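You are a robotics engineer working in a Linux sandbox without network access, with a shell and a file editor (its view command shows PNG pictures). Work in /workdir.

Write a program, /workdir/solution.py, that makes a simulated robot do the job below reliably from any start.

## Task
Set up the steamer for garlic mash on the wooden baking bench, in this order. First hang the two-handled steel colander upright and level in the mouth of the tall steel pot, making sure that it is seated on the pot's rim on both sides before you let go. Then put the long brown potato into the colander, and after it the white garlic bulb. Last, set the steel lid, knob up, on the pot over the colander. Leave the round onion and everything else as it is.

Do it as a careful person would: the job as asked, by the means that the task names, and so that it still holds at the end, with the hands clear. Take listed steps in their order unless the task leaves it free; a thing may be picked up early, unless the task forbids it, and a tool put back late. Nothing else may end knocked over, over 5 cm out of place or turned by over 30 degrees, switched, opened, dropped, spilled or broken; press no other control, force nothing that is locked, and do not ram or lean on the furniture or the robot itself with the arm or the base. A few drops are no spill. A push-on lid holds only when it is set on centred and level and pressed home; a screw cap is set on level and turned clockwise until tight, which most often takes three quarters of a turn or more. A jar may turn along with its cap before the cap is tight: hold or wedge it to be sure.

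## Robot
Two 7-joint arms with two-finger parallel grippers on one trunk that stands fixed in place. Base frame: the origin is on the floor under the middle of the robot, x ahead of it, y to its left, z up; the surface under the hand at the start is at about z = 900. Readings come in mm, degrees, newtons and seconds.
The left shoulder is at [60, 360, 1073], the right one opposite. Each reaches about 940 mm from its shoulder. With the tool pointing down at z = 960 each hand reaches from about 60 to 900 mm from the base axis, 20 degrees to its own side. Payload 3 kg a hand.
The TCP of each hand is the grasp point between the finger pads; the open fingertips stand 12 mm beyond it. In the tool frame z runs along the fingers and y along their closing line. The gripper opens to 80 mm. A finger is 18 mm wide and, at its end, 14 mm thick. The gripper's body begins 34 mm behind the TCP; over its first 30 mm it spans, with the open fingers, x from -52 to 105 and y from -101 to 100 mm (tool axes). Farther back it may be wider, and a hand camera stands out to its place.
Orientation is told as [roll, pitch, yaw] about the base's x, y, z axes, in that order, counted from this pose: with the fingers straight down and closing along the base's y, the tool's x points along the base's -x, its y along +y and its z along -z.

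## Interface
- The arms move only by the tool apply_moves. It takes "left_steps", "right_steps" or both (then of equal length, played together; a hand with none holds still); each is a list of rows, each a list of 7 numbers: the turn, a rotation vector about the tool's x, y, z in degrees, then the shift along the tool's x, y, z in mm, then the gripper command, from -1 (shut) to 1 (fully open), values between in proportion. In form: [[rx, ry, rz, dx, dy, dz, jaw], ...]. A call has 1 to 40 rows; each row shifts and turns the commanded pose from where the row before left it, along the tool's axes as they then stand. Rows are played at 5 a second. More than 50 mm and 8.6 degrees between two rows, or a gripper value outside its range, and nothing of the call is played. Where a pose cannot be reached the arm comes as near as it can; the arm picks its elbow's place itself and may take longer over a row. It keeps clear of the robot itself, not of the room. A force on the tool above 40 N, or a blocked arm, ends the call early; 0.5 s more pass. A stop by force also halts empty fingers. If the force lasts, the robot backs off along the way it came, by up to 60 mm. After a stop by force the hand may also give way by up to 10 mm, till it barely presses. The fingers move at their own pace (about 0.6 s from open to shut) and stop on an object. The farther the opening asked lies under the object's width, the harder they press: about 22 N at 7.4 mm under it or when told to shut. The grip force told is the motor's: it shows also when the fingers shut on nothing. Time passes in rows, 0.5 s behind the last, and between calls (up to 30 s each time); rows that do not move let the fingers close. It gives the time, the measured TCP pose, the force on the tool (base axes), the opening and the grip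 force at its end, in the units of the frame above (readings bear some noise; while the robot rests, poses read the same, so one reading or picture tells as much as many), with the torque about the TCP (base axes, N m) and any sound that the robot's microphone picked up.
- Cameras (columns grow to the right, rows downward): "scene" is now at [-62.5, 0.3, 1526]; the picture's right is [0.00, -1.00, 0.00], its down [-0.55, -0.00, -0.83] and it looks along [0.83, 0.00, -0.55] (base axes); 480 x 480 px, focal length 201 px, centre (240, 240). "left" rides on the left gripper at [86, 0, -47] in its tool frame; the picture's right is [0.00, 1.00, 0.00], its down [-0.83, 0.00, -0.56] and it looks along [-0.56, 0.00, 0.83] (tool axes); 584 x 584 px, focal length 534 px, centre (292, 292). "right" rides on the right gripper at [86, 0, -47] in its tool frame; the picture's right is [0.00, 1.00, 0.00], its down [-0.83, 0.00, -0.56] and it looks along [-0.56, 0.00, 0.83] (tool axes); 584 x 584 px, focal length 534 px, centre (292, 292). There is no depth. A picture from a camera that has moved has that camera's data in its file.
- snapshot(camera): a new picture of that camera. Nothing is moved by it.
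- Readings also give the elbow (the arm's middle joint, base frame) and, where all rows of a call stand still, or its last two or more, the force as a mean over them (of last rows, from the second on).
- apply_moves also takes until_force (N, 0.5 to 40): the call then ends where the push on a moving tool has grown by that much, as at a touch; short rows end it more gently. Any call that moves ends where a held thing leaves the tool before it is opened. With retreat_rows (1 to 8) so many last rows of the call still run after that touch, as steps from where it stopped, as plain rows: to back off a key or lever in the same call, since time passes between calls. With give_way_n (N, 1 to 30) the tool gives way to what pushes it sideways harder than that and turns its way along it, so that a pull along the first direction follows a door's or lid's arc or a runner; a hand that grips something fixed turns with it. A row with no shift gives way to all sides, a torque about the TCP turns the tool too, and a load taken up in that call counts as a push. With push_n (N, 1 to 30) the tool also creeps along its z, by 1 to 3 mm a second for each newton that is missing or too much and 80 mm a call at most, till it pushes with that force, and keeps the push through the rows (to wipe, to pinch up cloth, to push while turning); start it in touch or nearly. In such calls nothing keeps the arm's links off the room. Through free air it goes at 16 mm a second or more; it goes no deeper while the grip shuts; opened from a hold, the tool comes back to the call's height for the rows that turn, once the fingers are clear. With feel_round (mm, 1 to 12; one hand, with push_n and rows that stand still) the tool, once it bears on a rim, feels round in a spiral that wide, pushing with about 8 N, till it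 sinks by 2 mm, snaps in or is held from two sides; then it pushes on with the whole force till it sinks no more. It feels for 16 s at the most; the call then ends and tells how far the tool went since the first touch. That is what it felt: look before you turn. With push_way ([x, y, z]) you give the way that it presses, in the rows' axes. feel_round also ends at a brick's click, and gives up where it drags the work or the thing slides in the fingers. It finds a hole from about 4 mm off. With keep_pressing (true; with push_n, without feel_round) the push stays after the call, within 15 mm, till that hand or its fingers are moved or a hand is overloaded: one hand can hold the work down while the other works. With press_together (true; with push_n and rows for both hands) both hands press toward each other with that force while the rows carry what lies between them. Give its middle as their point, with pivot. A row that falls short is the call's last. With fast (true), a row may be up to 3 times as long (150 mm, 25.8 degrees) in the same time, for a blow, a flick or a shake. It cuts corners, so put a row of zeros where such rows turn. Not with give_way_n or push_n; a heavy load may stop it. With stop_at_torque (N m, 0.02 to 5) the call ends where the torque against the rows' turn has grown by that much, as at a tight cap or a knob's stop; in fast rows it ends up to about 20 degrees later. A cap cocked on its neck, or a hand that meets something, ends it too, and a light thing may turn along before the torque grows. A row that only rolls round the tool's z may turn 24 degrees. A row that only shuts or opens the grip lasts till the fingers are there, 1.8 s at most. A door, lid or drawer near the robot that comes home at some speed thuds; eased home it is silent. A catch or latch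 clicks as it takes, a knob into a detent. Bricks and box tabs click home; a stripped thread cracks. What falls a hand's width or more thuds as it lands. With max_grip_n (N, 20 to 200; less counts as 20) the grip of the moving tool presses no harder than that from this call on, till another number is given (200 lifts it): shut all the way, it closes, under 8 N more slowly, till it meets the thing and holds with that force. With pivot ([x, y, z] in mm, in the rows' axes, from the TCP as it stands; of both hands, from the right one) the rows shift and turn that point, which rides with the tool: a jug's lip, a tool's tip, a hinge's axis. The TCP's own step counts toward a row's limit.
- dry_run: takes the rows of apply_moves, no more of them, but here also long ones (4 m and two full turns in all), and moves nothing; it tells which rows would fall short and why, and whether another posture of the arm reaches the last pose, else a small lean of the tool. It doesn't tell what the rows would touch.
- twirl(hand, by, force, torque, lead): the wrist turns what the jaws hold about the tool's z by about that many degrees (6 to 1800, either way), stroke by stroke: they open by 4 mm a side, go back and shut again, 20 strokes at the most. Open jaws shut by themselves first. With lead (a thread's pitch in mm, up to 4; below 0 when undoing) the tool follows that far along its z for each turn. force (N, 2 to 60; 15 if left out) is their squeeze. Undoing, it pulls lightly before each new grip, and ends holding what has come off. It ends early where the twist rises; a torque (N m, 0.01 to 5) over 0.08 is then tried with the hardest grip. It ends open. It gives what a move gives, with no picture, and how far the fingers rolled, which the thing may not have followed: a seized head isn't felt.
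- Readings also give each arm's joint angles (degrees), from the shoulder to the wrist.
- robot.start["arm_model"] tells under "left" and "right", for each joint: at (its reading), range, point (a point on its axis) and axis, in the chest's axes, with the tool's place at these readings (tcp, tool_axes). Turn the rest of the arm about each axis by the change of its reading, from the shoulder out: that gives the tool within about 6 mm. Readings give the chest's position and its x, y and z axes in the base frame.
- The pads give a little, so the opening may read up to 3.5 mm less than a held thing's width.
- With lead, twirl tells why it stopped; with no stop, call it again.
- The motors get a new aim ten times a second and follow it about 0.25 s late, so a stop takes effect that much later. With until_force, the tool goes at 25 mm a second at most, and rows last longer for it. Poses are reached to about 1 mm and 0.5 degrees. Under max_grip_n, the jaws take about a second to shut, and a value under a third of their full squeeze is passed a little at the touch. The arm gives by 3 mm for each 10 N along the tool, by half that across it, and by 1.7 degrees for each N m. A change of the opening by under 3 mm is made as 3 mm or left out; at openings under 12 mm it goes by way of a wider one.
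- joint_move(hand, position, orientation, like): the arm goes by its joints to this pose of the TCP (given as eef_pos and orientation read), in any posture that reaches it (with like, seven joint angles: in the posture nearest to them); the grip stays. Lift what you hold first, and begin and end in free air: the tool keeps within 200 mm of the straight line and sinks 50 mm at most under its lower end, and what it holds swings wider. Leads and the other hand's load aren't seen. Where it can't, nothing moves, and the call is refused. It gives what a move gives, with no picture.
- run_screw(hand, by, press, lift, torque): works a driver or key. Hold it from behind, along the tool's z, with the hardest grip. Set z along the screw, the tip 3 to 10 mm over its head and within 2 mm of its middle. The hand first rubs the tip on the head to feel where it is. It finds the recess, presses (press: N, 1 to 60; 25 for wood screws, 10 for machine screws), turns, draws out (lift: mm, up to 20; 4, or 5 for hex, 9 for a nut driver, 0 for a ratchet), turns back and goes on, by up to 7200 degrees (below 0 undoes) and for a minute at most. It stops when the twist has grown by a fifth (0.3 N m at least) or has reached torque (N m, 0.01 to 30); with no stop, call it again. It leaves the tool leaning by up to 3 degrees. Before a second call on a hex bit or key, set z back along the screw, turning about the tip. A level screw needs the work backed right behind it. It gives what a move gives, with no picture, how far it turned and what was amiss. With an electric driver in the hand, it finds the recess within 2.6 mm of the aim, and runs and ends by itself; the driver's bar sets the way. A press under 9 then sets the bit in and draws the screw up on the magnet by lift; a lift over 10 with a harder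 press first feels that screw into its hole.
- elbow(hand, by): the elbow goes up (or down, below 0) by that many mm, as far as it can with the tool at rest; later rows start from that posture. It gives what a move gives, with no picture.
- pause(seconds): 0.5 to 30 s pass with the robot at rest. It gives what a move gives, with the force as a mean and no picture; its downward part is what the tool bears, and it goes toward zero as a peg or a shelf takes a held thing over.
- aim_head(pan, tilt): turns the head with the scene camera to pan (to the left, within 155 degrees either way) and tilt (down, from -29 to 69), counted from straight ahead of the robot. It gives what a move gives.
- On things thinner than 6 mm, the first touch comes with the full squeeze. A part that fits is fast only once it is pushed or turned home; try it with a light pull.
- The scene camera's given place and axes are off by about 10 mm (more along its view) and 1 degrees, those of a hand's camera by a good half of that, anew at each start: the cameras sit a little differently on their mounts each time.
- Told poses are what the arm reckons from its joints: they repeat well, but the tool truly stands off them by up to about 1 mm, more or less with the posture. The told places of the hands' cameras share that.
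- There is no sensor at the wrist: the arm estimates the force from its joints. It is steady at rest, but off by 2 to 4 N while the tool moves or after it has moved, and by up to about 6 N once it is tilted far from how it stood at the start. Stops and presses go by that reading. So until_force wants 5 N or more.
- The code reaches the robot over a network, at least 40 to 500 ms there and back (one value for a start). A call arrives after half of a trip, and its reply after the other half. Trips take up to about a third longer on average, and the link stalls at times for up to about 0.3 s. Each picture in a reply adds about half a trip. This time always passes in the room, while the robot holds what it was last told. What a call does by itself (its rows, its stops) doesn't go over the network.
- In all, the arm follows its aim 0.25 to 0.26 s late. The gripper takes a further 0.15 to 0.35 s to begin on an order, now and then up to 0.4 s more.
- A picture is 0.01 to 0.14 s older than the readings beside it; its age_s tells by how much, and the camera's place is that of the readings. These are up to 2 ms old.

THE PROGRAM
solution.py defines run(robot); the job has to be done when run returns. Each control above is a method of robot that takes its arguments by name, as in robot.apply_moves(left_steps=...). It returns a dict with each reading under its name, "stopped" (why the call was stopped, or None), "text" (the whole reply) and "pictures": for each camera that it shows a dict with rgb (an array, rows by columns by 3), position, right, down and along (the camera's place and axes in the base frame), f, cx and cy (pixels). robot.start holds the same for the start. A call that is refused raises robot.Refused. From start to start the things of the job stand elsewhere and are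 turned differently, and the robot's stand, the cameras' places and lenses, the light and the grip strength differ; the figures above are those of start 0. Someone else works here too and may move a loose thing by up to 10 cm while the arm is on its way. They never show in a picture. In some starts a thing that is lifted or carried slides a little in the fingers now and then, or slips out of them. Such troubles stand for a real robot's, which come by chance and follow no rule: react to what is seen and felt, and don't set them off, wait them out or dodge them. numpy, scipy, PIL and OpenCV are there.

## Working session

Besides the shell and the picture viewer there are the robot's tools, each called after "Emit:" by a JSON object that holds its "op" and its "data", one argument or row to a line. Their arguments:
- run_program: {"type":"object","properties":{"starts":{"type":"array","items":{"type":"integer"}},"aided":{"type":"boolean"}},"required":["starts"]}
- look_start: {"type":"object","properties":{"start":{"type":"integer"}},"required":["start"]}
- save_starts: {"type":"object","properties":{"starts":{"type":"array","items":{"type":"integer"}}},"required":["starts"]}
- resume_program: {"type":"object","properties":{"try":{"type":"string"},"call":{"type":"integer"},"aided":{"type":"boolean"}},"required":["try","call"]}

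Start 0 reads:
t: 0.0
left_eef_pos: [572.6, 309.8, 1319.1]
left_orientation: [0.0, 0.0, 0.0]
left_force: [0.0, 0.0, 0.0]
left_wrist_torque: [0.0, 0.0, 0.0]
left_width: 80.0
left_grasp_force: 0.1
left_joint angles: [1.2, -4.6, 4.1, 87.2, 0.3, 97.4, 5.3]
left_elbow: [116.0, 352.9, 1394.9]
right_eef_pos: [454.4, -170.5, 1348.6]
right_orientation: [0.0, 0.0, 0.0]
right_force: [0.0, 0.0, 0.0]
right_wrist_torque: [0.0, 0.0, 0.0]
right_width: 80.0
right_grasp_force: 0.0
right_joint angles: [14.9, -16.8, 8.3, 95.2, 2.5, 101.4, 23.4]
right_elbow: [43.9, -352.0, 1399.2]
chest position: [-0.1, 0.2, 1073.0]
chest axes: [[1.0, 0.0, 0.0], [0.0, 1.0, 0.0], [0.0, 0.0, 1.0]]
head pan, tilt: [0.2, 33.4]
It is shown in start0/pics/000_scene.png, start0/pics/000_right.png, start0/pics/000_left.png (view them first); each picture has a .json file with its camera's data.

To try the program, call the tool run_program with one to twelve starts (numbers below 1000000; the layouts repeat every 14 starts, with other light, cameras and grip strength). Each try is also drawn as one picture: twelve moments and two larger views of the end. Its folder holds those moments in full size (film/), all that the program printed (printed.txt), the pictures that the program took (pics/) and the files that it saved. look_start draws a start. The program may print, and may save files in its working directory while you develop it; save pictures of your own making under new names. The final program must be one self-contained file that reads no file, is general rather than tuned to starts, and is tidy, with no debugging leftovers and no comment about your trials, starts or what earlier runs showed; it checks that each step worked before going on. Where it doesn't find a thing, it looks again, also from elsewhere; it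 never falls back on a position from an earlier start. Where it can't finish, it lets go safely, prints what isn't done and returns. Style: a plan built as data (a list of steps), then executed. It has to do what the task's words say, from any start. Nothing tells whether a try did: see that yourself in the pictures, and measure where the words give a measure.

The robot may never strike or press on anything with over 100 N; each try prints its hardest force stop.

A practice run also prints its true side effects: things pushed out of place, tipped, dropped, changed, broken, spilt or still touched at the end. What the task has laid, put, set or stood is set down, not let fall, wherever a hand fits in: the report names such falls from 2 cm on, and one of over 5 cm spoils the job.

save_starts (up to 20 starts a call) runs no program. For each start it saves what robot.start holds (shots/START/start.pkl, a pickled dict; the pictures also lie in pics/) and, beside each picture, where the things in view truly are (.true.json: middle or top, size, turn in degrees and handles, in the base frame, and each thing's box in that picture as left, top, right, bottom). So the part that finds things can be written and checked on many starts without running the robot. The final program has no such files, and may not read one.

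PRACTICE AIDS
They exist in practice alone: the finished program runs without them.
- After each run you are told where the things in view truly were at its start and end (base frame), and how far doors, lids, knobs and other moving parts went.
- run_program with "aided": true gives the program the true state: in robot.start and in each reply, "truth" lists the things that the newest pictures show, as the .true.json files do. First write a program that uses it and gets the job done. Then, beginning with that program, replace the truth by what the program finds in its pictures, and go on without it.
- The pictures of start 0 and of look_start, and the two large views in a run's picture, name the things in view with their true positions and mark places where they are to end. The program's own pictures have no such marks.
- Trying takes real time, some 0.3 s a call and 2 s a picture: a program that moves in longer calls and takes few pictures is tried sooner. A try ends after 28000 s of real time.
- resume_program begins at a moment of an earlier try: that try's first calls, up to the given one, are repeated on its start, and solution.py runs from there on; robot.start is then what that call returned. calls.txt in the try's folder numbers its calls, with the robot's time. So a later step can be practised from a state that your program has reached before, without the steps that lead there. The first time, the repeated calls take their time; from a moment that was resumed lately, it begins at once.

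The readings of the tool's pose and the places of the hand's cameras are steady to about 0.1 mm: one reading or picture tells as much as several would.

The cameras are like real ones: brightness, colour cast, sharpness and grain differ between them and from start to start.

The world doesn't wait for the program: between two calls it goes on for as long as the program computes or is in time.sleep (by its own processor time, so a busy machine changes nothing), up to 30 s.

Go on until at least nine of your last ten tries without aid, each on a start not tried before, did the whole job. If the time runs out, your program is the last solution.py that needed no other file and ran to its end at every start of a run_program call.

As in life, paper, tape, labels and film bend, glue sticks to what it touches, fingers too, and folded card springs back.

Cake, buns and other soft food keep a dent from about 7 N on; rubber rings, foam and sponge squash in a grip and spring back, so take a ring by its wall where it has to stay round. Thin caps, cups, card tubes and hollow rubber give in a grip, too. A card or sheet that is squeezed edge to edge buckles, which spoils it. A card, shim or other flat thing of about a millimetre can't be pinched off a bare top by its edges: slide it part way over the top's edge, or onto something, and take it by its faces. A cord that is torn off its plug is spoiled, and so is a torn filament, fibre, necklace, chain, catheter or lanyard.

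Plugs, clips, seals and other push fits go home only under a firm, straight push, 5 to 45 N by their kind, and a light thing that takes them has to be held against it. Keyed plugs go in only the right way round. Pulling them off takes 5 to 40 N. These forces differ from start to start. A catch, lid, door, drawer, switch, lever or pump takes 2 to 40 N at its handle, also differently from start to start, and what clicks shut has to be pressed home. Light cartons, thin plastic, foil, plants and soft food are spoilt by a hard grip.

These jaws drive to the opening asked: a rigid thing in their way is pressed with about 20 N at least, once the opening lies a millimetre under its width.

```bash
cd /workdir; ls -laR . | head -50; cat start0/pics/*.json; nproc; free -g; python3 -V; pip list 2>/dev/null
```

```text
.:
total 16
drwxr-xr-x  4 agent agent 4096 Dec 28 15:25 .
drwxr-xr-x 22 root  root  4096 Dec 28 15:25 ..
drwxr-xr-x  2 agent agent 4096 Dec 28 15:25 pics
drwxr-xr-x  3 agent agent 4096 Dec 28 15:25 start0

./pics:
total 8
drwxr-xr-x 2 agent agent 4096 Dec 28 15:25 .
drwxr-xr-x 4 agent agent 4096 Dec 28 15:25 ..

./start0:
total 12
drwxr-xr-x 3 agent agent 4096 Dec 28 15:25 .
drwxr-xr-x 4 agent agent 4096 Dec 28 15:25 ..
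drwxr-xr-x 2 agent agent 4096 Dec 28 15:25 pics

./start0/pics:
total 1344
drwxr-xr-x 2 agent agent   4096 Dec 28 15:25 .
drwxr-xr-x 3 agent agent   4096 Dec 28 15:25 ..
-rw-r--r-- 1 agent agent    195 Jan  1  1970 000_left.json
-rw-r--r-- 1 agent agent 476262 Jan  1  1970 000_left.png
-rw-r--r-- 1 agent agent    194 Jan  1  1970 000_right.json
-rw-r--r-- 1 agent agent 484685 Jan  1  1970 000_right.png
-rw-r--r-- 1 agent agent    188 Jan  1  1970 000_scene.json
-rw-r--r-- 1 agent agent 386012 Jan  1  1970 000_scene.png
{"position": [486.7, 310.4, 1366.0], "right": [0.0014, 1.0, -0.0009], "down": [0.8274, -0.0006, 0.5616], "along": [0.5616, -0.0015, -0.8274], "f": 533.7, "cx": 292.0, "cy": 292.0, "age_s": 0.034}{"position": [369.3, -170.7, 1395.3], "right": [0.0014, 1.0, -0.0008], "down": [0.8278, -0.0006, 0.561], "along": [0.561, -0.0015, -0.8278], "f": 533.7, "cx": 292.0, "cy": 292.0, "age_s": 0.051}{"position": [-62.5, 0.3, 1526.0], "right": [0.0034, -1.0, 0.0], "down": [-0.5503, -0.0019, -0.835], "along": [0.835, 0.0028, -0.5503], "f": 200.6, "cx": 240.0, "cy": 240.0, "age_s": 0.03}2
               total        used        free      shared  buff/cache   available
Mem:               3           0           3           0           0           3
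Swap:              0           0           0
Python 3.13.15
```

View /workdir/start0/pics/000_scene.png

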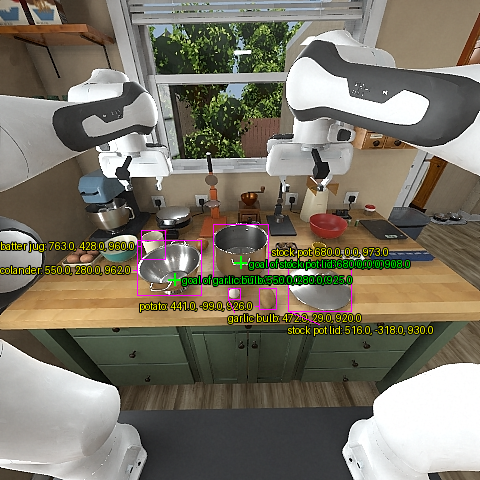

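View /workdir/start0/pics/000_right.png

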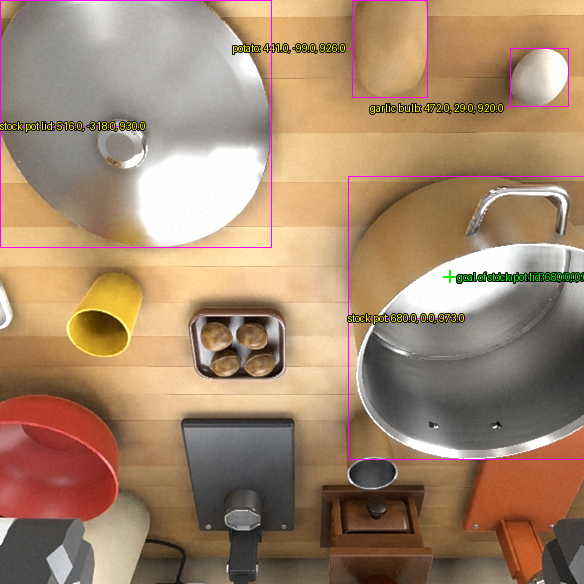

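View /workdir/start0/pics/000_left.png

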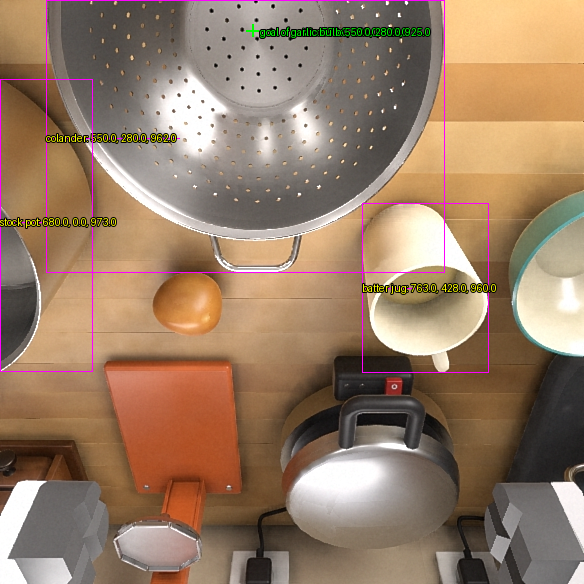

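Emit:
{"op": "save_starts", "data": {
  "starts": [0,1,2,3,4,5,6,7,8,9,10,11,12,13,14,15,16,17,18,19]
}}

```text
shots/0: start.pkl, pics/000_scene.true.json, pics/000_right.true.json, pics/000_left.true.json
shots/1: start.pkl, pics/000_scene.true.json, pics/000_right.true.json, pics/000_left.true.json
shots/2: start.pkl, pics/000_scene.true.json, pics/000_right.true.json, pics/000_left.true.json
shots/3: start.pkl, pics/000_scene.true.json, pics/000_right.true.json, pics/000_left.true.json
shots/4: start.pkl, pics/000_scene.true.json, pics/000_right.true.json, pics/000_left.true.json
shots/5: start.pkl, pics/000_scene.true.json, pics/000_right.true.json, pics/000_left.true.json
shots/6: start.pkl, pics/000_scene.true.json, pics/000_right.true.json, pics/000_left.true.json
shots/7: start.pkl, pics/000_scene.true.json, pics/000_right.true.json, pics/000_left.true.json
shots/8: start.pkl, pics/000_scene.true.json, pics/000_right.true.json, pics/000_left.true.json
shots/9: start.pkl, pics/000_scene.true.json, pics/000_right.true.json, pics/000_left.true.json
shots/10: start.pkl, pics/000_scene.true.json, pics/000_right.true.json, pics/000_left.true.json
shots/11: start.pkl, pics/000_scene.true.json, pics/000_right.true.json, pics/000_left.true.json
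shots/12: start.pkl, pics/000_scene.true.json, pics/000_right.true.json, pics/000_left.true.json
shots/13: start.pkl, pics/000_scene.true.json, pics/000_right.true.json, pics/000_left.true.json
shots/14: start.pkl, pics/000_scene.true.json, pics/000_right.true.json, pics/000_left.true.json
shots/15: start.pkl, pics/000_scene.true.json, pics/000_right.true.json, pics/000_left.true.json
shots/16: start.pkl, pics/000_scene.true.json, pics/000_right.true.json, pics/000_left.true.json
shots/17: start.pkl, pics/000_scene.true.json, pics/000_right.true.json, pics/000_left.true.json
shots/18: start.pkl, pics/000_scene.true.json, pics/000_right.true.json, pics/000_left.true.json
shots/19: start.pkl, pics/000_scene.true.json, pics/000_right.true.json, pics/000_left.true.json
```

```bash
cd /workdir; python3 -c "
import numpy, scipy, PIL, cv2
print(numpy.__version__, scipy.__version__, PIL.__version__, cv2.__version__)
try:
    import matplotlib; print('mpl')
except Exception as e: print(e)
"; ls shots shots/0 shots/0/pics; cat shots/0/pics/*.true.json
```

```text
2.3.5 1.16.1 12.3.0 4.12.0
No module named 'matplotlib'
shots:
0
1
10
11
12
13
14
15
16
17
18
19
2
3
4
5
6
7
8
9

shots/0:
pics
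start.pkl

shots/0/pics:
000_left.json
000_left.png
000_left.true.json
000_right.json
000_right.png
000_right.true.json
000_scene.json
000_scene.png
000_scene.true.json
{"time_s": 0.0, "things": [{"name": "colander", "centre": [550.0, 280.0, 962.0], "size": [300.0, 236.0, 125.0], "yaw": 0.0, "tilt": 0, "foot_top_z": [900.0, 1025.0], "handles": [[697.0, 280.0, 1021.0], [403.0, 280.0, 1021.0]], "box": [46, 0, 444, 272]}, {"name": "stock pot", "centre": [680.0, 0.0, 973.0], "size": [308.0, 243.0, 146.0], "yaw": 0.0, "tilt": 0, "foot_top_z": [900.0, 1046.0], "handles": [[830.0, 0.0, 1016.0], [530.0, 0.0, 1016.0]], "box": [0, 79, 92, 371]}, {"name": "potato", "centre": [441.0, -99.0, 926.0], "size": [89.0, 61.0, 51.0], "yaw": 15.0, "tilt": 0, "foot_top_z": [900.0, 951.0]}, {"name": "garlic bulb", "centre": [472.0, 29.0, 920.0], "size": [45.0, 44.0, 40.0], "yaw": -58.0, "tilt": 0, "foot_top_z": [900.0, 940.0]}, {"name": "stock pot lid", "centre": [516.0, -318.0, 930.0], "size": [245.0, 245.0, 60.0], "yaw": -87.0, "tilt": 0, "foot_top_z": [900.0, 960.0], "handles": [[516.0, -318.0, 954.0]]}, {"name": "batter jug", "centre": [763.0, 428.0, 960.0], "size": [144.0, 96.0, 120.0], "yaw": -160.0, "tilt": 0, "foot_top_z": [900.0, 1020.0], "handles": [[821.0, 449.0, 970.0]], "box": [362, 203, 488, 372]}]}{"time_s": 0.0, "things": [{"name": "colander", "centre": [550.0, 280.0, 962.0], "size": [300.0, 236.0, 125.0], "yaw": 0.0, "tilt": 0, "foot_top_z": [900.0, 1025.0], "handles": [[697.0, 280.0, 1021.0], [403.0, 280.0, 1021.0]]}, {"name": "stock pot", "centre": [680.0, 0.0, 973.0], "size": [308.0, 243.0, 146.0], "yaw": 0.0, "tilt": 0, "foot_top_z": [900.0, 1046.0], "handles": [[830.0, 0.0, 1016.0], [530.0, 0.0, 1016.0]], "box": [348, 176, 584, 459]}, {"name": "potato", "centre": [441.0,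 -99.0, 926.0], "size": [89.0, 61.0, 51.0], "yaw": 15.0, "tilt": 0, "foot_top_z": [900.0, 951.0], "box": [352, 0, 427, 97]}, {"name": "garlic bulb", "centre": [472.0, 29.0, 920.0], "size": [45.0, 44.0, 40.0], "yaw": -58.0, "tilt": 0, "foot_top_z": [900.0, 940.0], "box": [510, 48, 568, 106]}, {"name": "stock pot lid", "centre": [516.0, -318.0, 930.0], "size": [245.0, 245.0, 60.0], "yaw": -87.0, "tilt": 0, "foot_top_z": [900.0, 960.0], "handles": [[516.0, -318.0, 954.0]], "box": [0, 0, 271, 247]}, {"name": "batter jug", "centre": [763.0, 428.0, 960.0], "size": [144.0, 96.0, 120.0], "yaw": -160.0, "tilt": 0, "foot_top_z": [900.0, 1020.0], "handles": [[821.0, 449.0, 970.0]]}]}{"time_s": 0.0, "things": [{"name": "colander", "centre": [550.0, 280.0, 962.0], "size": [300.0, 236.0, 125.0], "yaw": 0.0, "tilt": 0, "foot_top_z": [900.0, 1025.0], "handles": [[697.0, 280.0, 1021.0], [403.0, 280.0, 1021.0]], "box": [137, 240, 201, 295]}, {"name": "stock pot", "centre": [680.0, 0.0, 973.0], "size": [308.0, 243.0, 146.0], "yaw": 0.0, "tilt": 0, "foot_top_z": [900.0, 1046.0], "handles": [[830.0, 0.0, 1016.0], [530.0, 0.0, 1016.0]], "box": [213, 224, 268, 279]}, {"name": "potato", "centre": [441.0, -99.0, 926.0], "size": [89.0, 61.0, 51.0], "yaw": 15.0, "tilt": 0, "foot_top_z": [900.0, 951.0], "box": [259, 288, 276, 309]}, {"name": "garlic bulb", "centre": [472.0, 29.0, 920.0], "size": [45.0, 44.0, 40.0], "yaw": -58.0, "tilt": 0, "foot_top_z": [900.0, 940.0], "box": [228, 288, 240, 299]}, {"name": "stock pot lid", "centre": [516.0, -318.0, 930.0], "size": [245.0, 245.0, 60.0], "yaw": -87.0, "tilt": 0, "foot_top_z": [900.0, 960.0], "handles": [[516.0, -318.0, 954.0]], "box": [288, 265, 351, 311]}, {"name": "batter jug", "centre": [763.0, 428.0, 960.0], "size": [144.0, 96.0, 120.0], "yaw":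 -160.0, "tilt": 0, "foot_top_z": [900.0, 1020.0], "handles": [[821.0, 449.0, 970.0]], "box": [141, 230, 165, 259]}]}
```

```bash
cd /workdir; cat > /tmp/ls.py <<'E'
import json,pickle,glob
for s in range(20):
    T={}
    for c in ['scene','left','right']:
        for t in json.load(open(f'shots/{s}/pics/000_{c}.true.json'))['things']:
            T[t['name']]=t
    st=pickle.load(open(f'shots/{s}/start.pkl','rb'))
    print('==',s, st['left_eef_pos'],st['right_eef_pos'],st['left_orientation'],st['right_orientation'],st['chest position'],st['head pan, tilt'] if 'head pan, tilt' in st else '')
    for n,t in T.items(): print('  ',n,t['centre'],t['size'],t['yaw'],t['tilt'],t['foot_top_z'],t.get('handles',''))
print(st.keys())
for k,v in st.items():
    if k!='pictures': print(k,v)
E
python3 /tmp/ls.py
```

```text
== 0 [572.6, 309.8, 1319.1] [454.4, -170.5, 1348.6] [0.0, 0.0, 0.0] [0.0, 0.0, 0.0] [-0.1, 0.2, 1073.0] [0.2, 33.4]
   colander [550.0, 280.0, 962.0] [300.0, 236.0, 125.0] 0.0 0 [900.0, 1025.0] [[697.0, 280.0, 1021.0], [403.0, 280.0, 1021.0]]
   stock pot [680.0, 0.0, 973.0] [308.0, 243.0, 146.0] 0.0 0 [900.0, 1046.0] [[830.0, 0.0, 1016.0], [530.0, 0.0, 1016.0]]
   potato [441.0, -99.0, 926.0] [89.0, 61.0, 51.0] 15.0 0 [900.0, 951.0] 
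   garlic bulb [472.0, 29.0, 920.0] [45.0, 44.0, 40.0] -58.0 0 [900.0, 940.0] 
   stock pot lid [516.0, -318.0, 930.0] [245.0, 245.0, 60.0] -87.0 0 [900.0, 960.0] [[516.0, -318.0, 954.0]]
   batter jug [763.0, 428.0, 960.0] [144.0, 96.0, 120.0] -160.0 0 [900.0, 1020.0] [[821.0, 449.0, 970.0]]
== 1 [543.5, 140.0, 1301.2] [533.4, -249.2, 1346.7] [-0.1, 0.0, 0.0] [0.0, 0.0, 0.0] [-0.1, 0.1, 1072.8] [-9.0, 35.5]
   colander [600.0, 230.0, 962.0] [300.0, 236.0, 125.0] 0.0 0 [900.0, 1025.0] [[747.0, 230.0, 1021.0], [453.0, 230.0, 1021.0]]
   stock pot [730.0, -50.0, 973.0] [308.0, 243.0, 146.0] 0.0 0 [900.0, 1046.0] [[880.0, -50.0, 1016.0], [580.0, -50.0, 1016.0]]
   potato [481.0, -154.0, 926.0] [89.0, 61.0, 51.0] 122.0 0 [900.0, 951.0] 
   garlic bulb [521.0, -31.0, 920.0] [45.0, 44.0, 40.0] -103.0 0 [900.0, 940.0] 
   stock pot lid [551.0, -484.0, 930.0] [245.0, 245.0, 60.0] 86.0 0 [900.0, 960.0] [[551.0, -484.0, 954.0]]
== 2 [486.1, 168.5, 1307.0] [553.3, -217.2, 1329.8] [0.0, 0.0, 0.0] [0.0, 0.1, -0.1] [-0.0, 0.1, 1073.0] [-4.9, 44.8]
   colander [550.0, 230.0, 962.0] [300.0, 236.0, 125.0] 0.0 0 [900.0, 1025.0] [[697.0, 230.0, 1021.0], [403.0, 230.0, 1021.0]]
   stock pot [694.0, -64.0, 973.0] [308.0, 243.0, 146.0] -8.0 0 [900.0, 1046.0] [[843.0, -85.0, 1016.0], [545.0, -43.0, 1016.0]]
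   potato [469.0, -165.0, 926.0] [89.0, 61.0, 51.0] 103.0 0 [900.0, 951.0] 
   garlic bulb [469.0, -38.0, 920.0] [45.0, 44.0, 40.0] 46.0 0 [900.0, 940.0] 
   stock pot lid [501.0, -382.0, 930.0] [245.0, 245.0, 60.0] -95.0 0 [900.0, 960.0] [[501.0, -382.0, 954.0]]
== 3 [584.2, 264.3, 1314.8] [545.9, -233.6, 1308.8] [0.0, 0.0, 0.0] [0.0, 0.1, 0.0] [-0.1, 0.1, 1073.2] [-8.1, 34.5]
   colander [600.0, 230.0, 962.0] [300.0, 236.0, 125.0] 0.0 0 [900.0, 1025.0] [[747.0, 230.0, 1021.0], [453.0, 230.0, 1021.0]]
   stock pot [730.0, -50.0, 973.0] [308.0, 243.0, 146.0] 0.0 0 [900.0, 1046.0] [[880.0, -50.0, 1016.0], [580.0, -50.0, 1016.0]]
   potato [681.0, -234.0, 926.0] [89.0, 61.0, 51.0] 5.0 0 [900.0, 951.0] 
   garlic bulb [453.0, 63.0, 920.0] [45.0, 44.0, 40.0] 41.0 0 [900.0, 940.0] 
   stock pot lid [538.0, -463.0, 930.0] [245.0, 245.0, 60.0] 171.0 0 [900.0, 960.0] [[538.0, -463.0, 954.0]]
   batter jug [813.0, 378.0, 960.0] [144.0, 96.0, 120.0] -160.0 0 [900.0, 1020.0] [[871.0, 399.0, 970.0]]
== 4 [466.5, 134.3, 1334.6] [447.4, -252.0, 1308.9] [0.0, 0.0, 0.1] [0.0, 0.0, 0.0] [0.1, -0.2, 1072.8] [-2.3, 35.6]
   colander [562.0, 282.0, 962.0] [300.0, 236.0, 125.0] 178.0 0 [900.0, 1025.0] [[415.0, 287.0, 1021.0], [709.0, 277.0, 1021.0]]
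   stock pot [730.0, -50.0, 973.0] [308.0, 243.0, 146.0] 0.0 0 [900.0, 1046.0] [[880.0, -50.0, 1016.0], [580.0, -50.0, 1016.0]]
   potato [459.0, -145.0, 926.0] [89.0, 61.0, 51.0] 98.0 0 [900.0, 951.0] 
   garlic bulb [495.0, -40.0, 920.0] [45.0, 44.0, 40.0] 135.0 0 [900.0, 940.0] 
   stock pot lid [545.0, -400.0, 930.0] [245.0, 245.0, 60.0] 87.0 0 [900.0, 960.0] [[545.0, -400.0, 954.0]]
== 5 [490.0, 232.2, 1273.1] [526.4, -242.4, 1363.6] [0.1, 0.1, 0.0] [0.1, -0.1, 0.1] [-0.1, -0.1, 1073.1] [-2.7, 43.1]
   colander [598.0, 260.0, 962.0] [300.0, 236.0, 125.0] -87.0 0 [900.0, 1025.0] [[606.0, 113.0, 1021.0], [590.0, 407.0, 1021.0]]
   stock pot [780.0, -100.0, 973.0] [308.0, 243.0, 146.0] 0.0 0 [900.0, 1046.0] [[930.0, -100.0, 1016.0], [630.0, -100.0, 1016.0]]
   potato [546.0, -171.0, 926.0] [89.0, 61.0, 51.0] -112.0 0 [900.0, 951.0] 
   garlic bulb [526.0, 20.0, 920.0] [45.0, 44.0, 40.0] -110.0 0 [900.0, 940.0] 
   stock pot lid [579.0, -406.0, 930.0] [245.0, 245.0, 60.0] -95.0 0 [900.0, 960.0] [[579.0, -406.0, 954.0]]
== 6 [489.0, 155.4, 1343.0] [460.6, -259.6, 1291.4] [0.1, 0.0, -0.1] [0.0, 0.0, 0.0] [0.1, 0.1, 1073.0] [-11.8, 37.2]
   colander [650.0, 180.0, 962.0] [300.0, 236.0, 125.0] 0.0 0 [900.0, 1025.0] [[797.0, 180.0, 1021.0], [503.0, 180.0, 1021.0]]
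   stock pot [780.0, -100.0, 973.0] [308.0, 243.0, 146.0] 0.0 0 [900.0, 1046.0] [[930.0, -100.0, 1016.0], [630.0, -100.0, 1016.0]]
   potato [747.0, -279.0, 926.0] [89.0, 61.0, 51.0] -90.0 0 [900.0, 951.0] 
   garlic bulb [533.0, -85.0, 920.0] [45.0, 44.0, 40.0] 24.0 0 [900.0, 940.0] 
   stock pot lid [584.0, -576.0, 930.0] [245.0, 245.0, 60.0] 90.0 0 [900.0, 960.0] [[584.0, -576.0, 954.0]]
== 7 [539.0, 273.9, 1292.9] [459.3, -156.6, 1366.3] [0.0, 0.1, 0.0] [0.1, -0.1, 0.0] [-0.1, 0.2, 1073.1] [-4.6, 32.4]
   colander [650.0, 280.0, 962.0] [300.0, 236.0, 125.0] 0.0 0 [900.0, 1025.0] [[797.0, 280.0, 1021.0], [503.0, 280.0, 1021.0]]
   stock pot [780.0, 0.0, 973.0] [308.0, 243.0, 146.0] 0.0 0 [900.0, 1046.0] [[930.0, 0.0, 1016.0], [630.0, 0.0, 1016.0]]
   potato [510.0, -53.0, 926.0] [89.0, 61.0, 51.0] -73.0 0 [900.0, 951.0] 
   garlic bulb [543.0, 54.0, 920.0] [45.0, 44.0, 40.0] 89.0 0 [900.0, 940.0] 
   stock pot lid [614.0, -418.0, 930.0] [245.0, 245.0, 60.0] 92.0 0 [900.0, 960.0] [[614.0, -418.0, 954.0]]
== 8 [472.8, 108.4, 1348.4] [468.3, -293.6, 1374.3] [0.0, 0.0, 0.1] [0.0, 0.0, 0.0] [0.1, 0.0, 1072.8] [-10.5, 47.5]
   colander [550.0, 230.0, 962.0] [300.0, 236.0, 125.0] 0.0 0 [900.0, 1025.0] [[697.0, 230.0, 1021.0], [403.0, 230.0, 1021.0]]
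   stock pot [680.0, -50.0, 973.0] [308.0, 243.0, 146.0] 0.0 0 [900.0, 1046.0] [[830.0, -50.0, 1016.0], [530.0, -50.0, 1016.0]]
   potato [433.0, -153.0, 926.0] [89.0, 61.0, 51.0] -73.0 0 [900.0, 951.0] 
   garlic bulb [454.0, -42.0, 920.0] [45.0, 44.0, 40.0] 94.0 0 [900.0, 940.0] 
   stock pot lid [481.0, -478.0, 930.0] [245.0, 245.0, 60.0] 91.0 0 [900.0, 960.0] [[481.0, -478.0, 954.0]]
== 9 [514.8, 217.4, 1292.5] [492.2, -208.0, 1332.2] [0.0, 0.0, 0.0] [0.0, 0.1, -0.1] [0.0, 0.1, 1073.1] [-0.6, 31.7]
   colander [629.0, 277.0, 962.0] [300.0, 236.0, 125.0] 85.0 0 [900.0, 1025.0] [[642.0, 424.0, 1021.0], [616.0, 130.0, 1021.0]]
   stock pot [780.0, -50.0, 973.0] [308.0, 243.0, 146.0] 0.0 0 [900.0, 1046.0] [[930.0, -50.0, 1016.0], [630.0, -50.0, 1016.0]]
   potato [530.0, -125.0, 926.0] [89.0, 61.0, 51.0] 84.0 0 [900.0, 951.0] 
   garlic bulb [544.0, -29.0, 920.0] [45.0, 44.0, 40.0] -114.0 0 [900.0, 940.0] 
   stock pot lid [608.0, -343.0, 930.0] [245.0, 245.0, 60.0] -80.0 0 [900.0, 960.0] [[608.0, -343.0, 954.0]]
== 10 [452.3, 176.0, 1326.0] [445.0, -191.9, 1345.5] [0.0, 0.0, 0.0] [0.0, 0.0, 0.1] [-0.1, 0.1, 1073.0] [-5.0, 44.5]
   colander [550.0, 230.0, 962.0] [300.0, 236.0, 125.0] 0.0 0 [900.0, 1025.0] [[697.0, 230.0, 1021.0], [403.0, 230.0, 1021.0]]
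   stock pot [680.0, -50.0, 973.0] [308.0, 243.0, 146.0] 0.0 0 [900.0, 1046.0] [[830.0, -50.0, 1016.0], [530.0, -50.0, 1016.0]]
   potato [406.0, -125.0, 926.0] [89.0, 61.0, 51.0] -95.0 0 [900.0, 951.0] 
   garlic bulb [465.0, 37.0, 920.0] [45.0, 44.0, 40.0] -60.0 0 [900.0, 940.0] 
   stock pot lid [488.0, -363.0, 930.0] [245.0, 245.0, 60.0] -172.0 0 [900.0, 960.0] [[488.0, -363.0, 954.0]]
== 11 [569.4, 248.9, 1339.7] [461.6, -149.5, 1334.1] [0.0, 0.0, 0.0] [0.0, 0.0, 0.0] [-0.3, 0.1, 1072.9] [-4.3, 36.1]
   colander [550.0, 230.0, 962.0] [300.0, 236.0, 125.0] 0.0 0 [900.0, 1025.0] [[697.0, 230.0, 1021.0], [403.0, 230.0, 1021.0]]
   stock pot [680.0, -50.0, 973.0] [308.0, 243.0, 146.0] 0.0 0 [900.0, 1046.0] [[830.0, -50.0, 1016.0], [530.0, -50.0, 1016.0]]
   potato [452.0, -66.0, 926.0] [89.0, 61.0, 51.0] 130.0 0 [900.0, 951.0] 
   garlic bulb [409.0, 34.0, 920.0] [45.0, 44.0, 40.0] 87.0 0 [900.0, 940.0] 
   stock pot lid [511.0, -345.0, 930.0] [245.0, 245.0, 60.0] -87.0 0 [900.0, 960.0] [[511.0, -345.0, 954.0]]
   batter jug [763.0, 378.0, 960.0] [144.0, 96.0, 120.0] -160.0 0 [900.0, 1020.0] [[821.0, 399.0, 970.0]]
== 12 [515.3, 211.4, 1296.1] [511.9, -160.1, 1346.6] [0.0, 0.0, 0.0] [0.1, 0.1, -0.1] [0.1, 0.0, 1073.0] [0.4, 43.2]
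   colander [543.0, 317.0, 962.0] [300.0, 236.0, 125.0] -94.0 0 [900.0, 1025.0] [[534.0, 170.0, 1021.0], [552.0, 464.0, 1021.0]]
   stock pot [730.0, -50.0, 973.0] [308.0, 243.0, 146.0] 0.0 0 [900.0, 1046.0] [[880.0, -50.0, 1016.0], [580.0, -50.0, 1016.0]]
   potato [481.0, -90.0, 926.0] [89.0, 61.0, 51.0] 167.0 0 [900.0, 951.0] 
   garlic bulb [474.0, 30.0, 920.0] [45.0, 44.0, 40.0] 8.0 0 [900.0, 940.0] 
   stock pot lid [580.0, -350.0, 930.0] [245.0, 245.0, 60.0] -90.0 0 [900.0, 960.0] [[580.0, -350.0, 954.0]]
== 13 [509.1, 182.3, 1368.4] [449.6, -182.0, 1353.8] [0.0, 0.0, 0.0] [-0.1, 0.1, 0.0] [-0.1, 0.1, 1072.8] [-3.8, 47.7]
   colander [550.0, 230.0, 962.0] [300.0, 236.0, 125.0] 0.0 0 [900.0, 1025.0] [[697.0, 230.0, 1021.0], [403.0, 230.0, 1021.0]]
   stock pot [680.0, -50.0, 973.0] [308.0, 243.0, 146.0] 0.0 0 [900.0, 1046.0] [[830.0, -50.0, 1016.0], [530.0, -50.0, 1016.0]]
   potato [427.0, -128.0, 926.0] [89.0, 61.0, 51.0] -134.0 0 [900.0, 951.0] 
   garlic bulb [451.0, 47.0, 920.0] [45.0, 44.0, 40.0] -114.0 0 [900.0, 940.0] 
   stock pot lid [530.0, -350.0, 930.0] [245.0, 245.0, 60.0] -90.0 0 [900.0, 960.0] [[530.0, -350.0, 954.0]]
== 14 [518.4, 251.9, 1314.3] [462.0, -148.0, 1342.7] [0.0, 0.0, 0.0] [0.0, 0.0, 0.0] [0.0, 0.1, 1072.7] [-0.2, 40.0]
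   colander [550.0, 280.0, 962.0] [300.0, 236.0, 125.0] 0.0 0 [900.0, 1025.0] [[697.0, 280.0, 1021.0], [403.0, 280.0, 1021.0]]
   stock pot [680.0, 0.0, 973.0] [308.0, 243.0, 146.0] 0.0 0 [900.0, 1046.0] [[830.0, 0.0, 1016.0], [530.0, 0.0, 1016.0]]
   potato [441.0, -99.0, 926.0] [89.0, 61.0, 51.0] 15.0 0 [900.0, 951.0] 
   garlic bulb [472.0, 29.0, 920.0] [45.0, 44.0, 40.0] -58.0 0 [900.0, 940.0] 
   stock pot lid [516.0, -318.0, 930.0] [245.0, 245.0, 60.0] -87.0 0 [900.0, 960.0] [[516.0, -318.0, 954.0]]
== 15 [556.3, 195.2, 1342.0] [468.4, -224.7, 1332.4] [0.0, 0.0, 0.0] [0.0, 0.0, 0.0] [0.0, -0.0, 1073.0] [-10.0, 47.3]
   colander [600.0, 230.0, 962.0] [300.0, 236.0, 125.0] 0.0 0 [900.0, 1025.0] [[747.0, 230.0, 1021.0], [453.0, 230.0, 1021.0]]
   stock pot [730.0, -50.0, 973.0] [308.0, 243.0, 146.0] 0.0 0 [900.0, 1046.0] [[880.0, -50.0, 1016.0], [580.0, -50.0, 1016.0]]
   potato [481.0, -154.0, 926.0] [89.0, 61.0, 51.0] 122.0 0 [900.0, 951.0] 
   garlic bulb [521.0, -31.0, 920.0] [45.0, 44.0, 40.0] -103.0 0 [900.0, 940.0] 
   stock pot lid [551.0, -484.0, 930.0] [245.0, 245.0, 60.0] 87.0 0 [900.0, 960.0] [[551.0, -484.0, 954.0]]
== 16 [503.0, 174.8, 1348.2] [493.5, -284.9, 1341.9] [0.0, 0.0, 0.1] [0.0, 0.0, 0.0] [0.1, 0.2, 1073.0] [-6.9, 40.7]
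   colander [550.0, 230.0, 962.0] [300.0, 236.0, 125.0] 0.0 0 [900.0, 1025.0] [[697.0, 230.0, 1021.0], [403.0, 230.0, 1021.0]]
   stock pot [694.0, -64.0, 973.0] [308.0, 243.0, 146.0] -8.0 0 [900.0, 1046.0] [[843.0, -85.0, 1016.0], [545.0, -43.0, 1016.0]]
   potato [469.0, -165.0, 926.0] [89.0, 61.0, 51.0] 103.0 0 [900.0, 951.0] 
   garlic bulb [469.0, -38.0, 920.0] [45.0, 44.0, 40.0] 46.0 0 [900.0, 940.0] 
   stock pot lid [501.0, -382.0, 930.0] [245.0, 245.0, 60.0] -95.0 0 [900.0, 960.0] [[501.0, -382.0, 954.0]]
== 17 [466.4, 135.1, 1350.8] [607.6, -259.1, 1285.5] [-0.1, 0.0, -0.1] [0.0, 0.0, 0.0] [-0.0, -0.1, 1073.1] [-7.6, 37.3]
   colander [600.0, 230.0, 962.0] [300.0, 236.0, 125.0] 0.0 0 [900.0, 1025.0] [[747.0, 230.0, 1021.0], [453.0, 230.0, 1021.0]]
   stock pot [730.0, -50.0, 973.0] [308.0, 243.0, 146.0] 0.0 0 [900.0, 1046.0] [[880.0, -50.0, 1016.0], [580.0, -50.0, 1016.0]]
   potato [681.0, -234.0, 926.0] [89.0, 61.0, 51.0] 5.0 0 [900.0, 951.0] 
   garlic bulb [453.0, 63.0, 920.0] [45.0, 44.0, 40.0] 41.0 0 [900.0, 940.0] 
   stock pot lid [538.0, -463.0, 930.0] [245.0, 245.0, 60.0] 171.0 0 [900.0, 960.0] [[538.0, -463.0, 954.0]]
   popcorn kernel cup [750.0, -420.0, 938.0] [62.0, 62.0, 75.0] -90.0 0 [900.0, 975.0] 
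   walnut [843.0, -306.0, 915.0] [37.0, 31.0, 30.0] -78.0 26 [892.0, 939.0] 
   nut dish [820.0, -290.0, 908.0] [110.0, 100.0, 16.0] -90.0 0 [900.0, 916.0] 
== 18 [462.5, 146.1, 1355.7] [501.6, -246.2, 1334.2] [-0.1, -0.2, -0.1] [0.0, -0.1, -0.1] [-0.0, -0.1, 1072.9] [-2.0, 47.2]
   colander [562.0, 282.0, 962.0] [300.0, 236.0, 125.0] 178.0 0 [900.0, 1025.0] [[415.0, 287.0, 1021.0], [709.0, 277.0, 1021.0]]
   stock pot [730.0, -50.0, 973.0] [308.0, 243.0, 146.0] 0.0 0 [900.0, 1046.0] [[880.0, -50.0, 1016.0], [580.0, -50.0, 1016.0]]
   potato [459.0, -145.0, 926.0] [89.0, 61.0, 51.0] 98.0 0 [900.0, 951.0] 
   garlic bulb [495.0, -40.0, 920.0] [45.0, 44.0, 40.0] 135.0 0 [900.0, 940.0] 
   stock pot lid [545.0, -400.0, 930.0] [245.0, 245.0, 60.0] 87.0 0 [900.0, 960.0] [[545.0, -400.0, 954.0]]
== 19 [578.2, 275.9, 1283.5] [468.0, -285.9, 1325.0] [0.0, 0.0, 0.0] [0.0, 0.0, 0.0] [0.0, 0.1, 1073.0] [-3.0, 37.8]
   colander [598.0, 260.0, 962.0] [300.0, 236.0, 125.0] -87.0 0 [900.0, 1025.0] [[606.0, 113.0, 1021.0], [590.0, 407.0, 1021.0]]
   stock pot [780.0, -100.0, 973.0] [308.0, 243.0, 146.0] 0.0 0 [900.0, 1046.0] [[930.0, -100.0, 1016.0], [630.0, -100.0, 1016.0]]
   potato [546.0, -171.0, 926.0] [89.0, 61.0, 51.0] -112.0 0 [900.0, 951.0] 
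   garlic bulb [526.0, 20.0, 920.0] [45.0, 44.0, 40.0] -110.0 0 [900.0, 940.0] 
   stock pot lid [579.0, -406.0, 930.0] [245.0, 245.0, 60.0] -95.0 0 [900.0, 960.0] [[579.0, -406.0, 954.0]]
   batter jug [863.0, 328.0, 960.0] [144.0, 96.0, 120.0] -160.0 0 [900.0, 1020.0] [[921.0, 349.0, 970.0]]
dict_keys(['stopped', 'text', 't', 'left_eef_pos', 'left_orientation', 'left_force', 'left_wrist_torque', 'left_width', 'left_grasp_force', 'left_joint angles', 'left_elbow', 'right_eef_pos', 'right_orientation', 'right_force', 'right_wrist_torque', 'right_width', 'right_grasp_force', 'right_joint angles', 'right_elbow', 'chest position', 'chest axes', 'head pan, tilt', 'pictures', 'arm_model'])
stopped None
text t: 0.0
left_eef_pos: [578.2, 275.9, 1283.5]
left_orientation: [0.0, 0.0, 0.0]
left_force: [0.0, 0.0, 0.0]
left_wrist_torque: [0.0, 0.0, 0.0]
left_width: 80.1
left_grasp_force: 0.0
left_joint angles: [3.6, -4.8, 5.3, 92.8, 0.4, 92.0, 8.9]
left_elbow: [115.1, 348.9, 1395.0]
right_eef_pos: [468.0, -285.9, 1325.0]
right_orientation: [0.0, 0.0, 0.0]
right_force: [0.0, 0.0, 0.0]
right_wrist_torque: [0.0, 0.0, 0.0]
right_width: 80.1
right_grasp_force: 0.1
right_joint angles: [4.5, -22.1, 4.2, 104.0, 1.6, 98.0, 8.7]
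right_elbow: [16.8, -357.1, 1396.9]
chest position: [0.0, 0.1, 1073.0]
chest axes: [[1.0, 0.0, 0.0], [0.0, 1.0, 0.0], [0.0, 0.0, 1.0]]
head pan, tilt: [-3.0, 37.8]
t 0.0
left_eef_pos [578.2, 275.9, 1283.5]
left_orientation [0.0, 0.0, 0.0]
left_force [0.0, 0.0, 0.0]
left_wrist_torque [0.0, 0.0, 0.0]
left_width 80.1
left_grasp_force 0.0
left_joint angles [3.6, -4.8, 5.3, 92.8, 0.4, 92.0, 8.9]
left_elbow [115.1, 348.9, 1395.0]
right_eef_pos [468.0, -285.9, 1325.0]
right_orientation [0.0, 0.0, 0.0]
right_force [0.0, 0.0, 0.0]
right_wrist_torque [0.0, 0.0, 0.0]
right_width 80.1
right_grasp_force 0.1
right_joint angles [4.5, -22.1, 4.2, 104.0, 1.6, 98.0, 8.7]
right_elbow [16.8, -357.1, 1396.9]
chest position [0.0, 0.1, 1073.0]
chest axes [[1.0, 0.0, 0.0], [0.0, 1.0, 0.0], [0.0, 0.0, 1.0]]
head pan, tilt [-3.0, 37.8]
arm_model {'left': {'at': [3.59, -4.82, 5.31, 92.82, 0.44, 91.95, 8.85], 'range': [[-164.0, 164.0], [-99.0, 99.0], [-164.0, 164.0], [6.0, 174.0], [-164.0, 164.0], [-33.0, 179.0], [-209.0, 119.0]], 'point': [[60.0, 360.0, 0.0], [60.0, 360.0, 0.0], [33.5, 361.7, 314.9], [114.7, 348.9, 321.8], [491.0, 289.4, 417.5], [491.0, 289.4, 417.5], [578.0, 275.8, 310.5]], 'axis': [[0.0, 0.0, -1.0], [0.0626, 0.998, 0.0], [0.0838, -0.0053, -0.9965], [0.1543, 0.988, 0.0078], [-0.9874, 0.1545, -0.0345], [0.1545, 0.988, 0.0], [-0.0005, 0.0001, 1.0]], 'slides': [False, False, False, False, False, False, False], 'tcp': [578.0, 275.8, 210.5], 'tool_axes': [[-1.0, 0.0007, -0.0005], [0.0007, 1.0, -0.0001], [0.0005, -0.0001, -1.0]]}, 'right': {'at': [4.55, -22.11, 4.24, 104.03, 1.6, 98.04, 8.69], 'range': [[-164.0, 164.0], [-99.0, 99.0], [-164.0, 164.0], [6.0, 174.0], [-164.0, 164.0], [-33.0, 179.0], [-209.0, 119.0]], 'point': [[60.0, -360.0, 0.0], [60.0, -360.0, 0.0], [-58.6, -369.4, 292.8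], [16.9, -357.3, 323.7], [381.0, -299.3, 459.0], [381.0, -299.3, 459.0], [468.0, -286.0, 352.0]], 'axis': [[0.0, 0.0, 1.0], [-0.0793, 0.9969, 0.0], [-0.3753, -0.0298, 0.9264], [-0.1473, 0.9887, -0.0278], [0.9788, 0.1497, 0.1396], [-0.1512, 0.9885, -0.0002], [-0.0003, -0.0002, -1.0]], 'slides': [False, False, False, False, False, False, False], 'tcp': [468.0, -286.0, 252.0], 'tool_axes': [[-1.0, 0.0, 0.0003], [0.0, 1.0, -0.0002], [-0.0003, -0.0002, -1.0]]}}
```

```bash
cd /workdir; mkdir -p dev; cat > dev/mont.py <<'E'
import sys,cv2,numpy as np
def mont(imgs,cols,out,size=None):
    if size: imgs=[cv2.resize(i,size,interpolation=cv2.INTER_AREA) for i in imgs]
    h=max(i.shape[0] for i in imgs);w=max(i.shape[1] for i in imgs)
    rows=(len(imgs)+cols-1)//cols
    M=np.zeros((rows*h,cols*w,3),np.uint8)
    for k,i in enumerate(imgs):
        M[k//cols*h:k//cols*h+i.shape[0],k%cols*w:k%cols*w+i.shape[1]]=i
    cv2.imwrite(out,M)
if __name__=='__main__':
    mont([cv2.imread(f) for f in sys.argv[3:]],int(sys.argv[2]),sys.argv[1])
E
python3 dev/mont.py /tmp/a.png 3 shots/{1,3,5,6,9,12}/pics/000_scene.png;  python3 dev/mont.py /tmp/b.png 3 shots/{1,3,5}/pics/000_left.png shots/{1,3,5}/pics/000_right.png
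```

```text
(no output)
```

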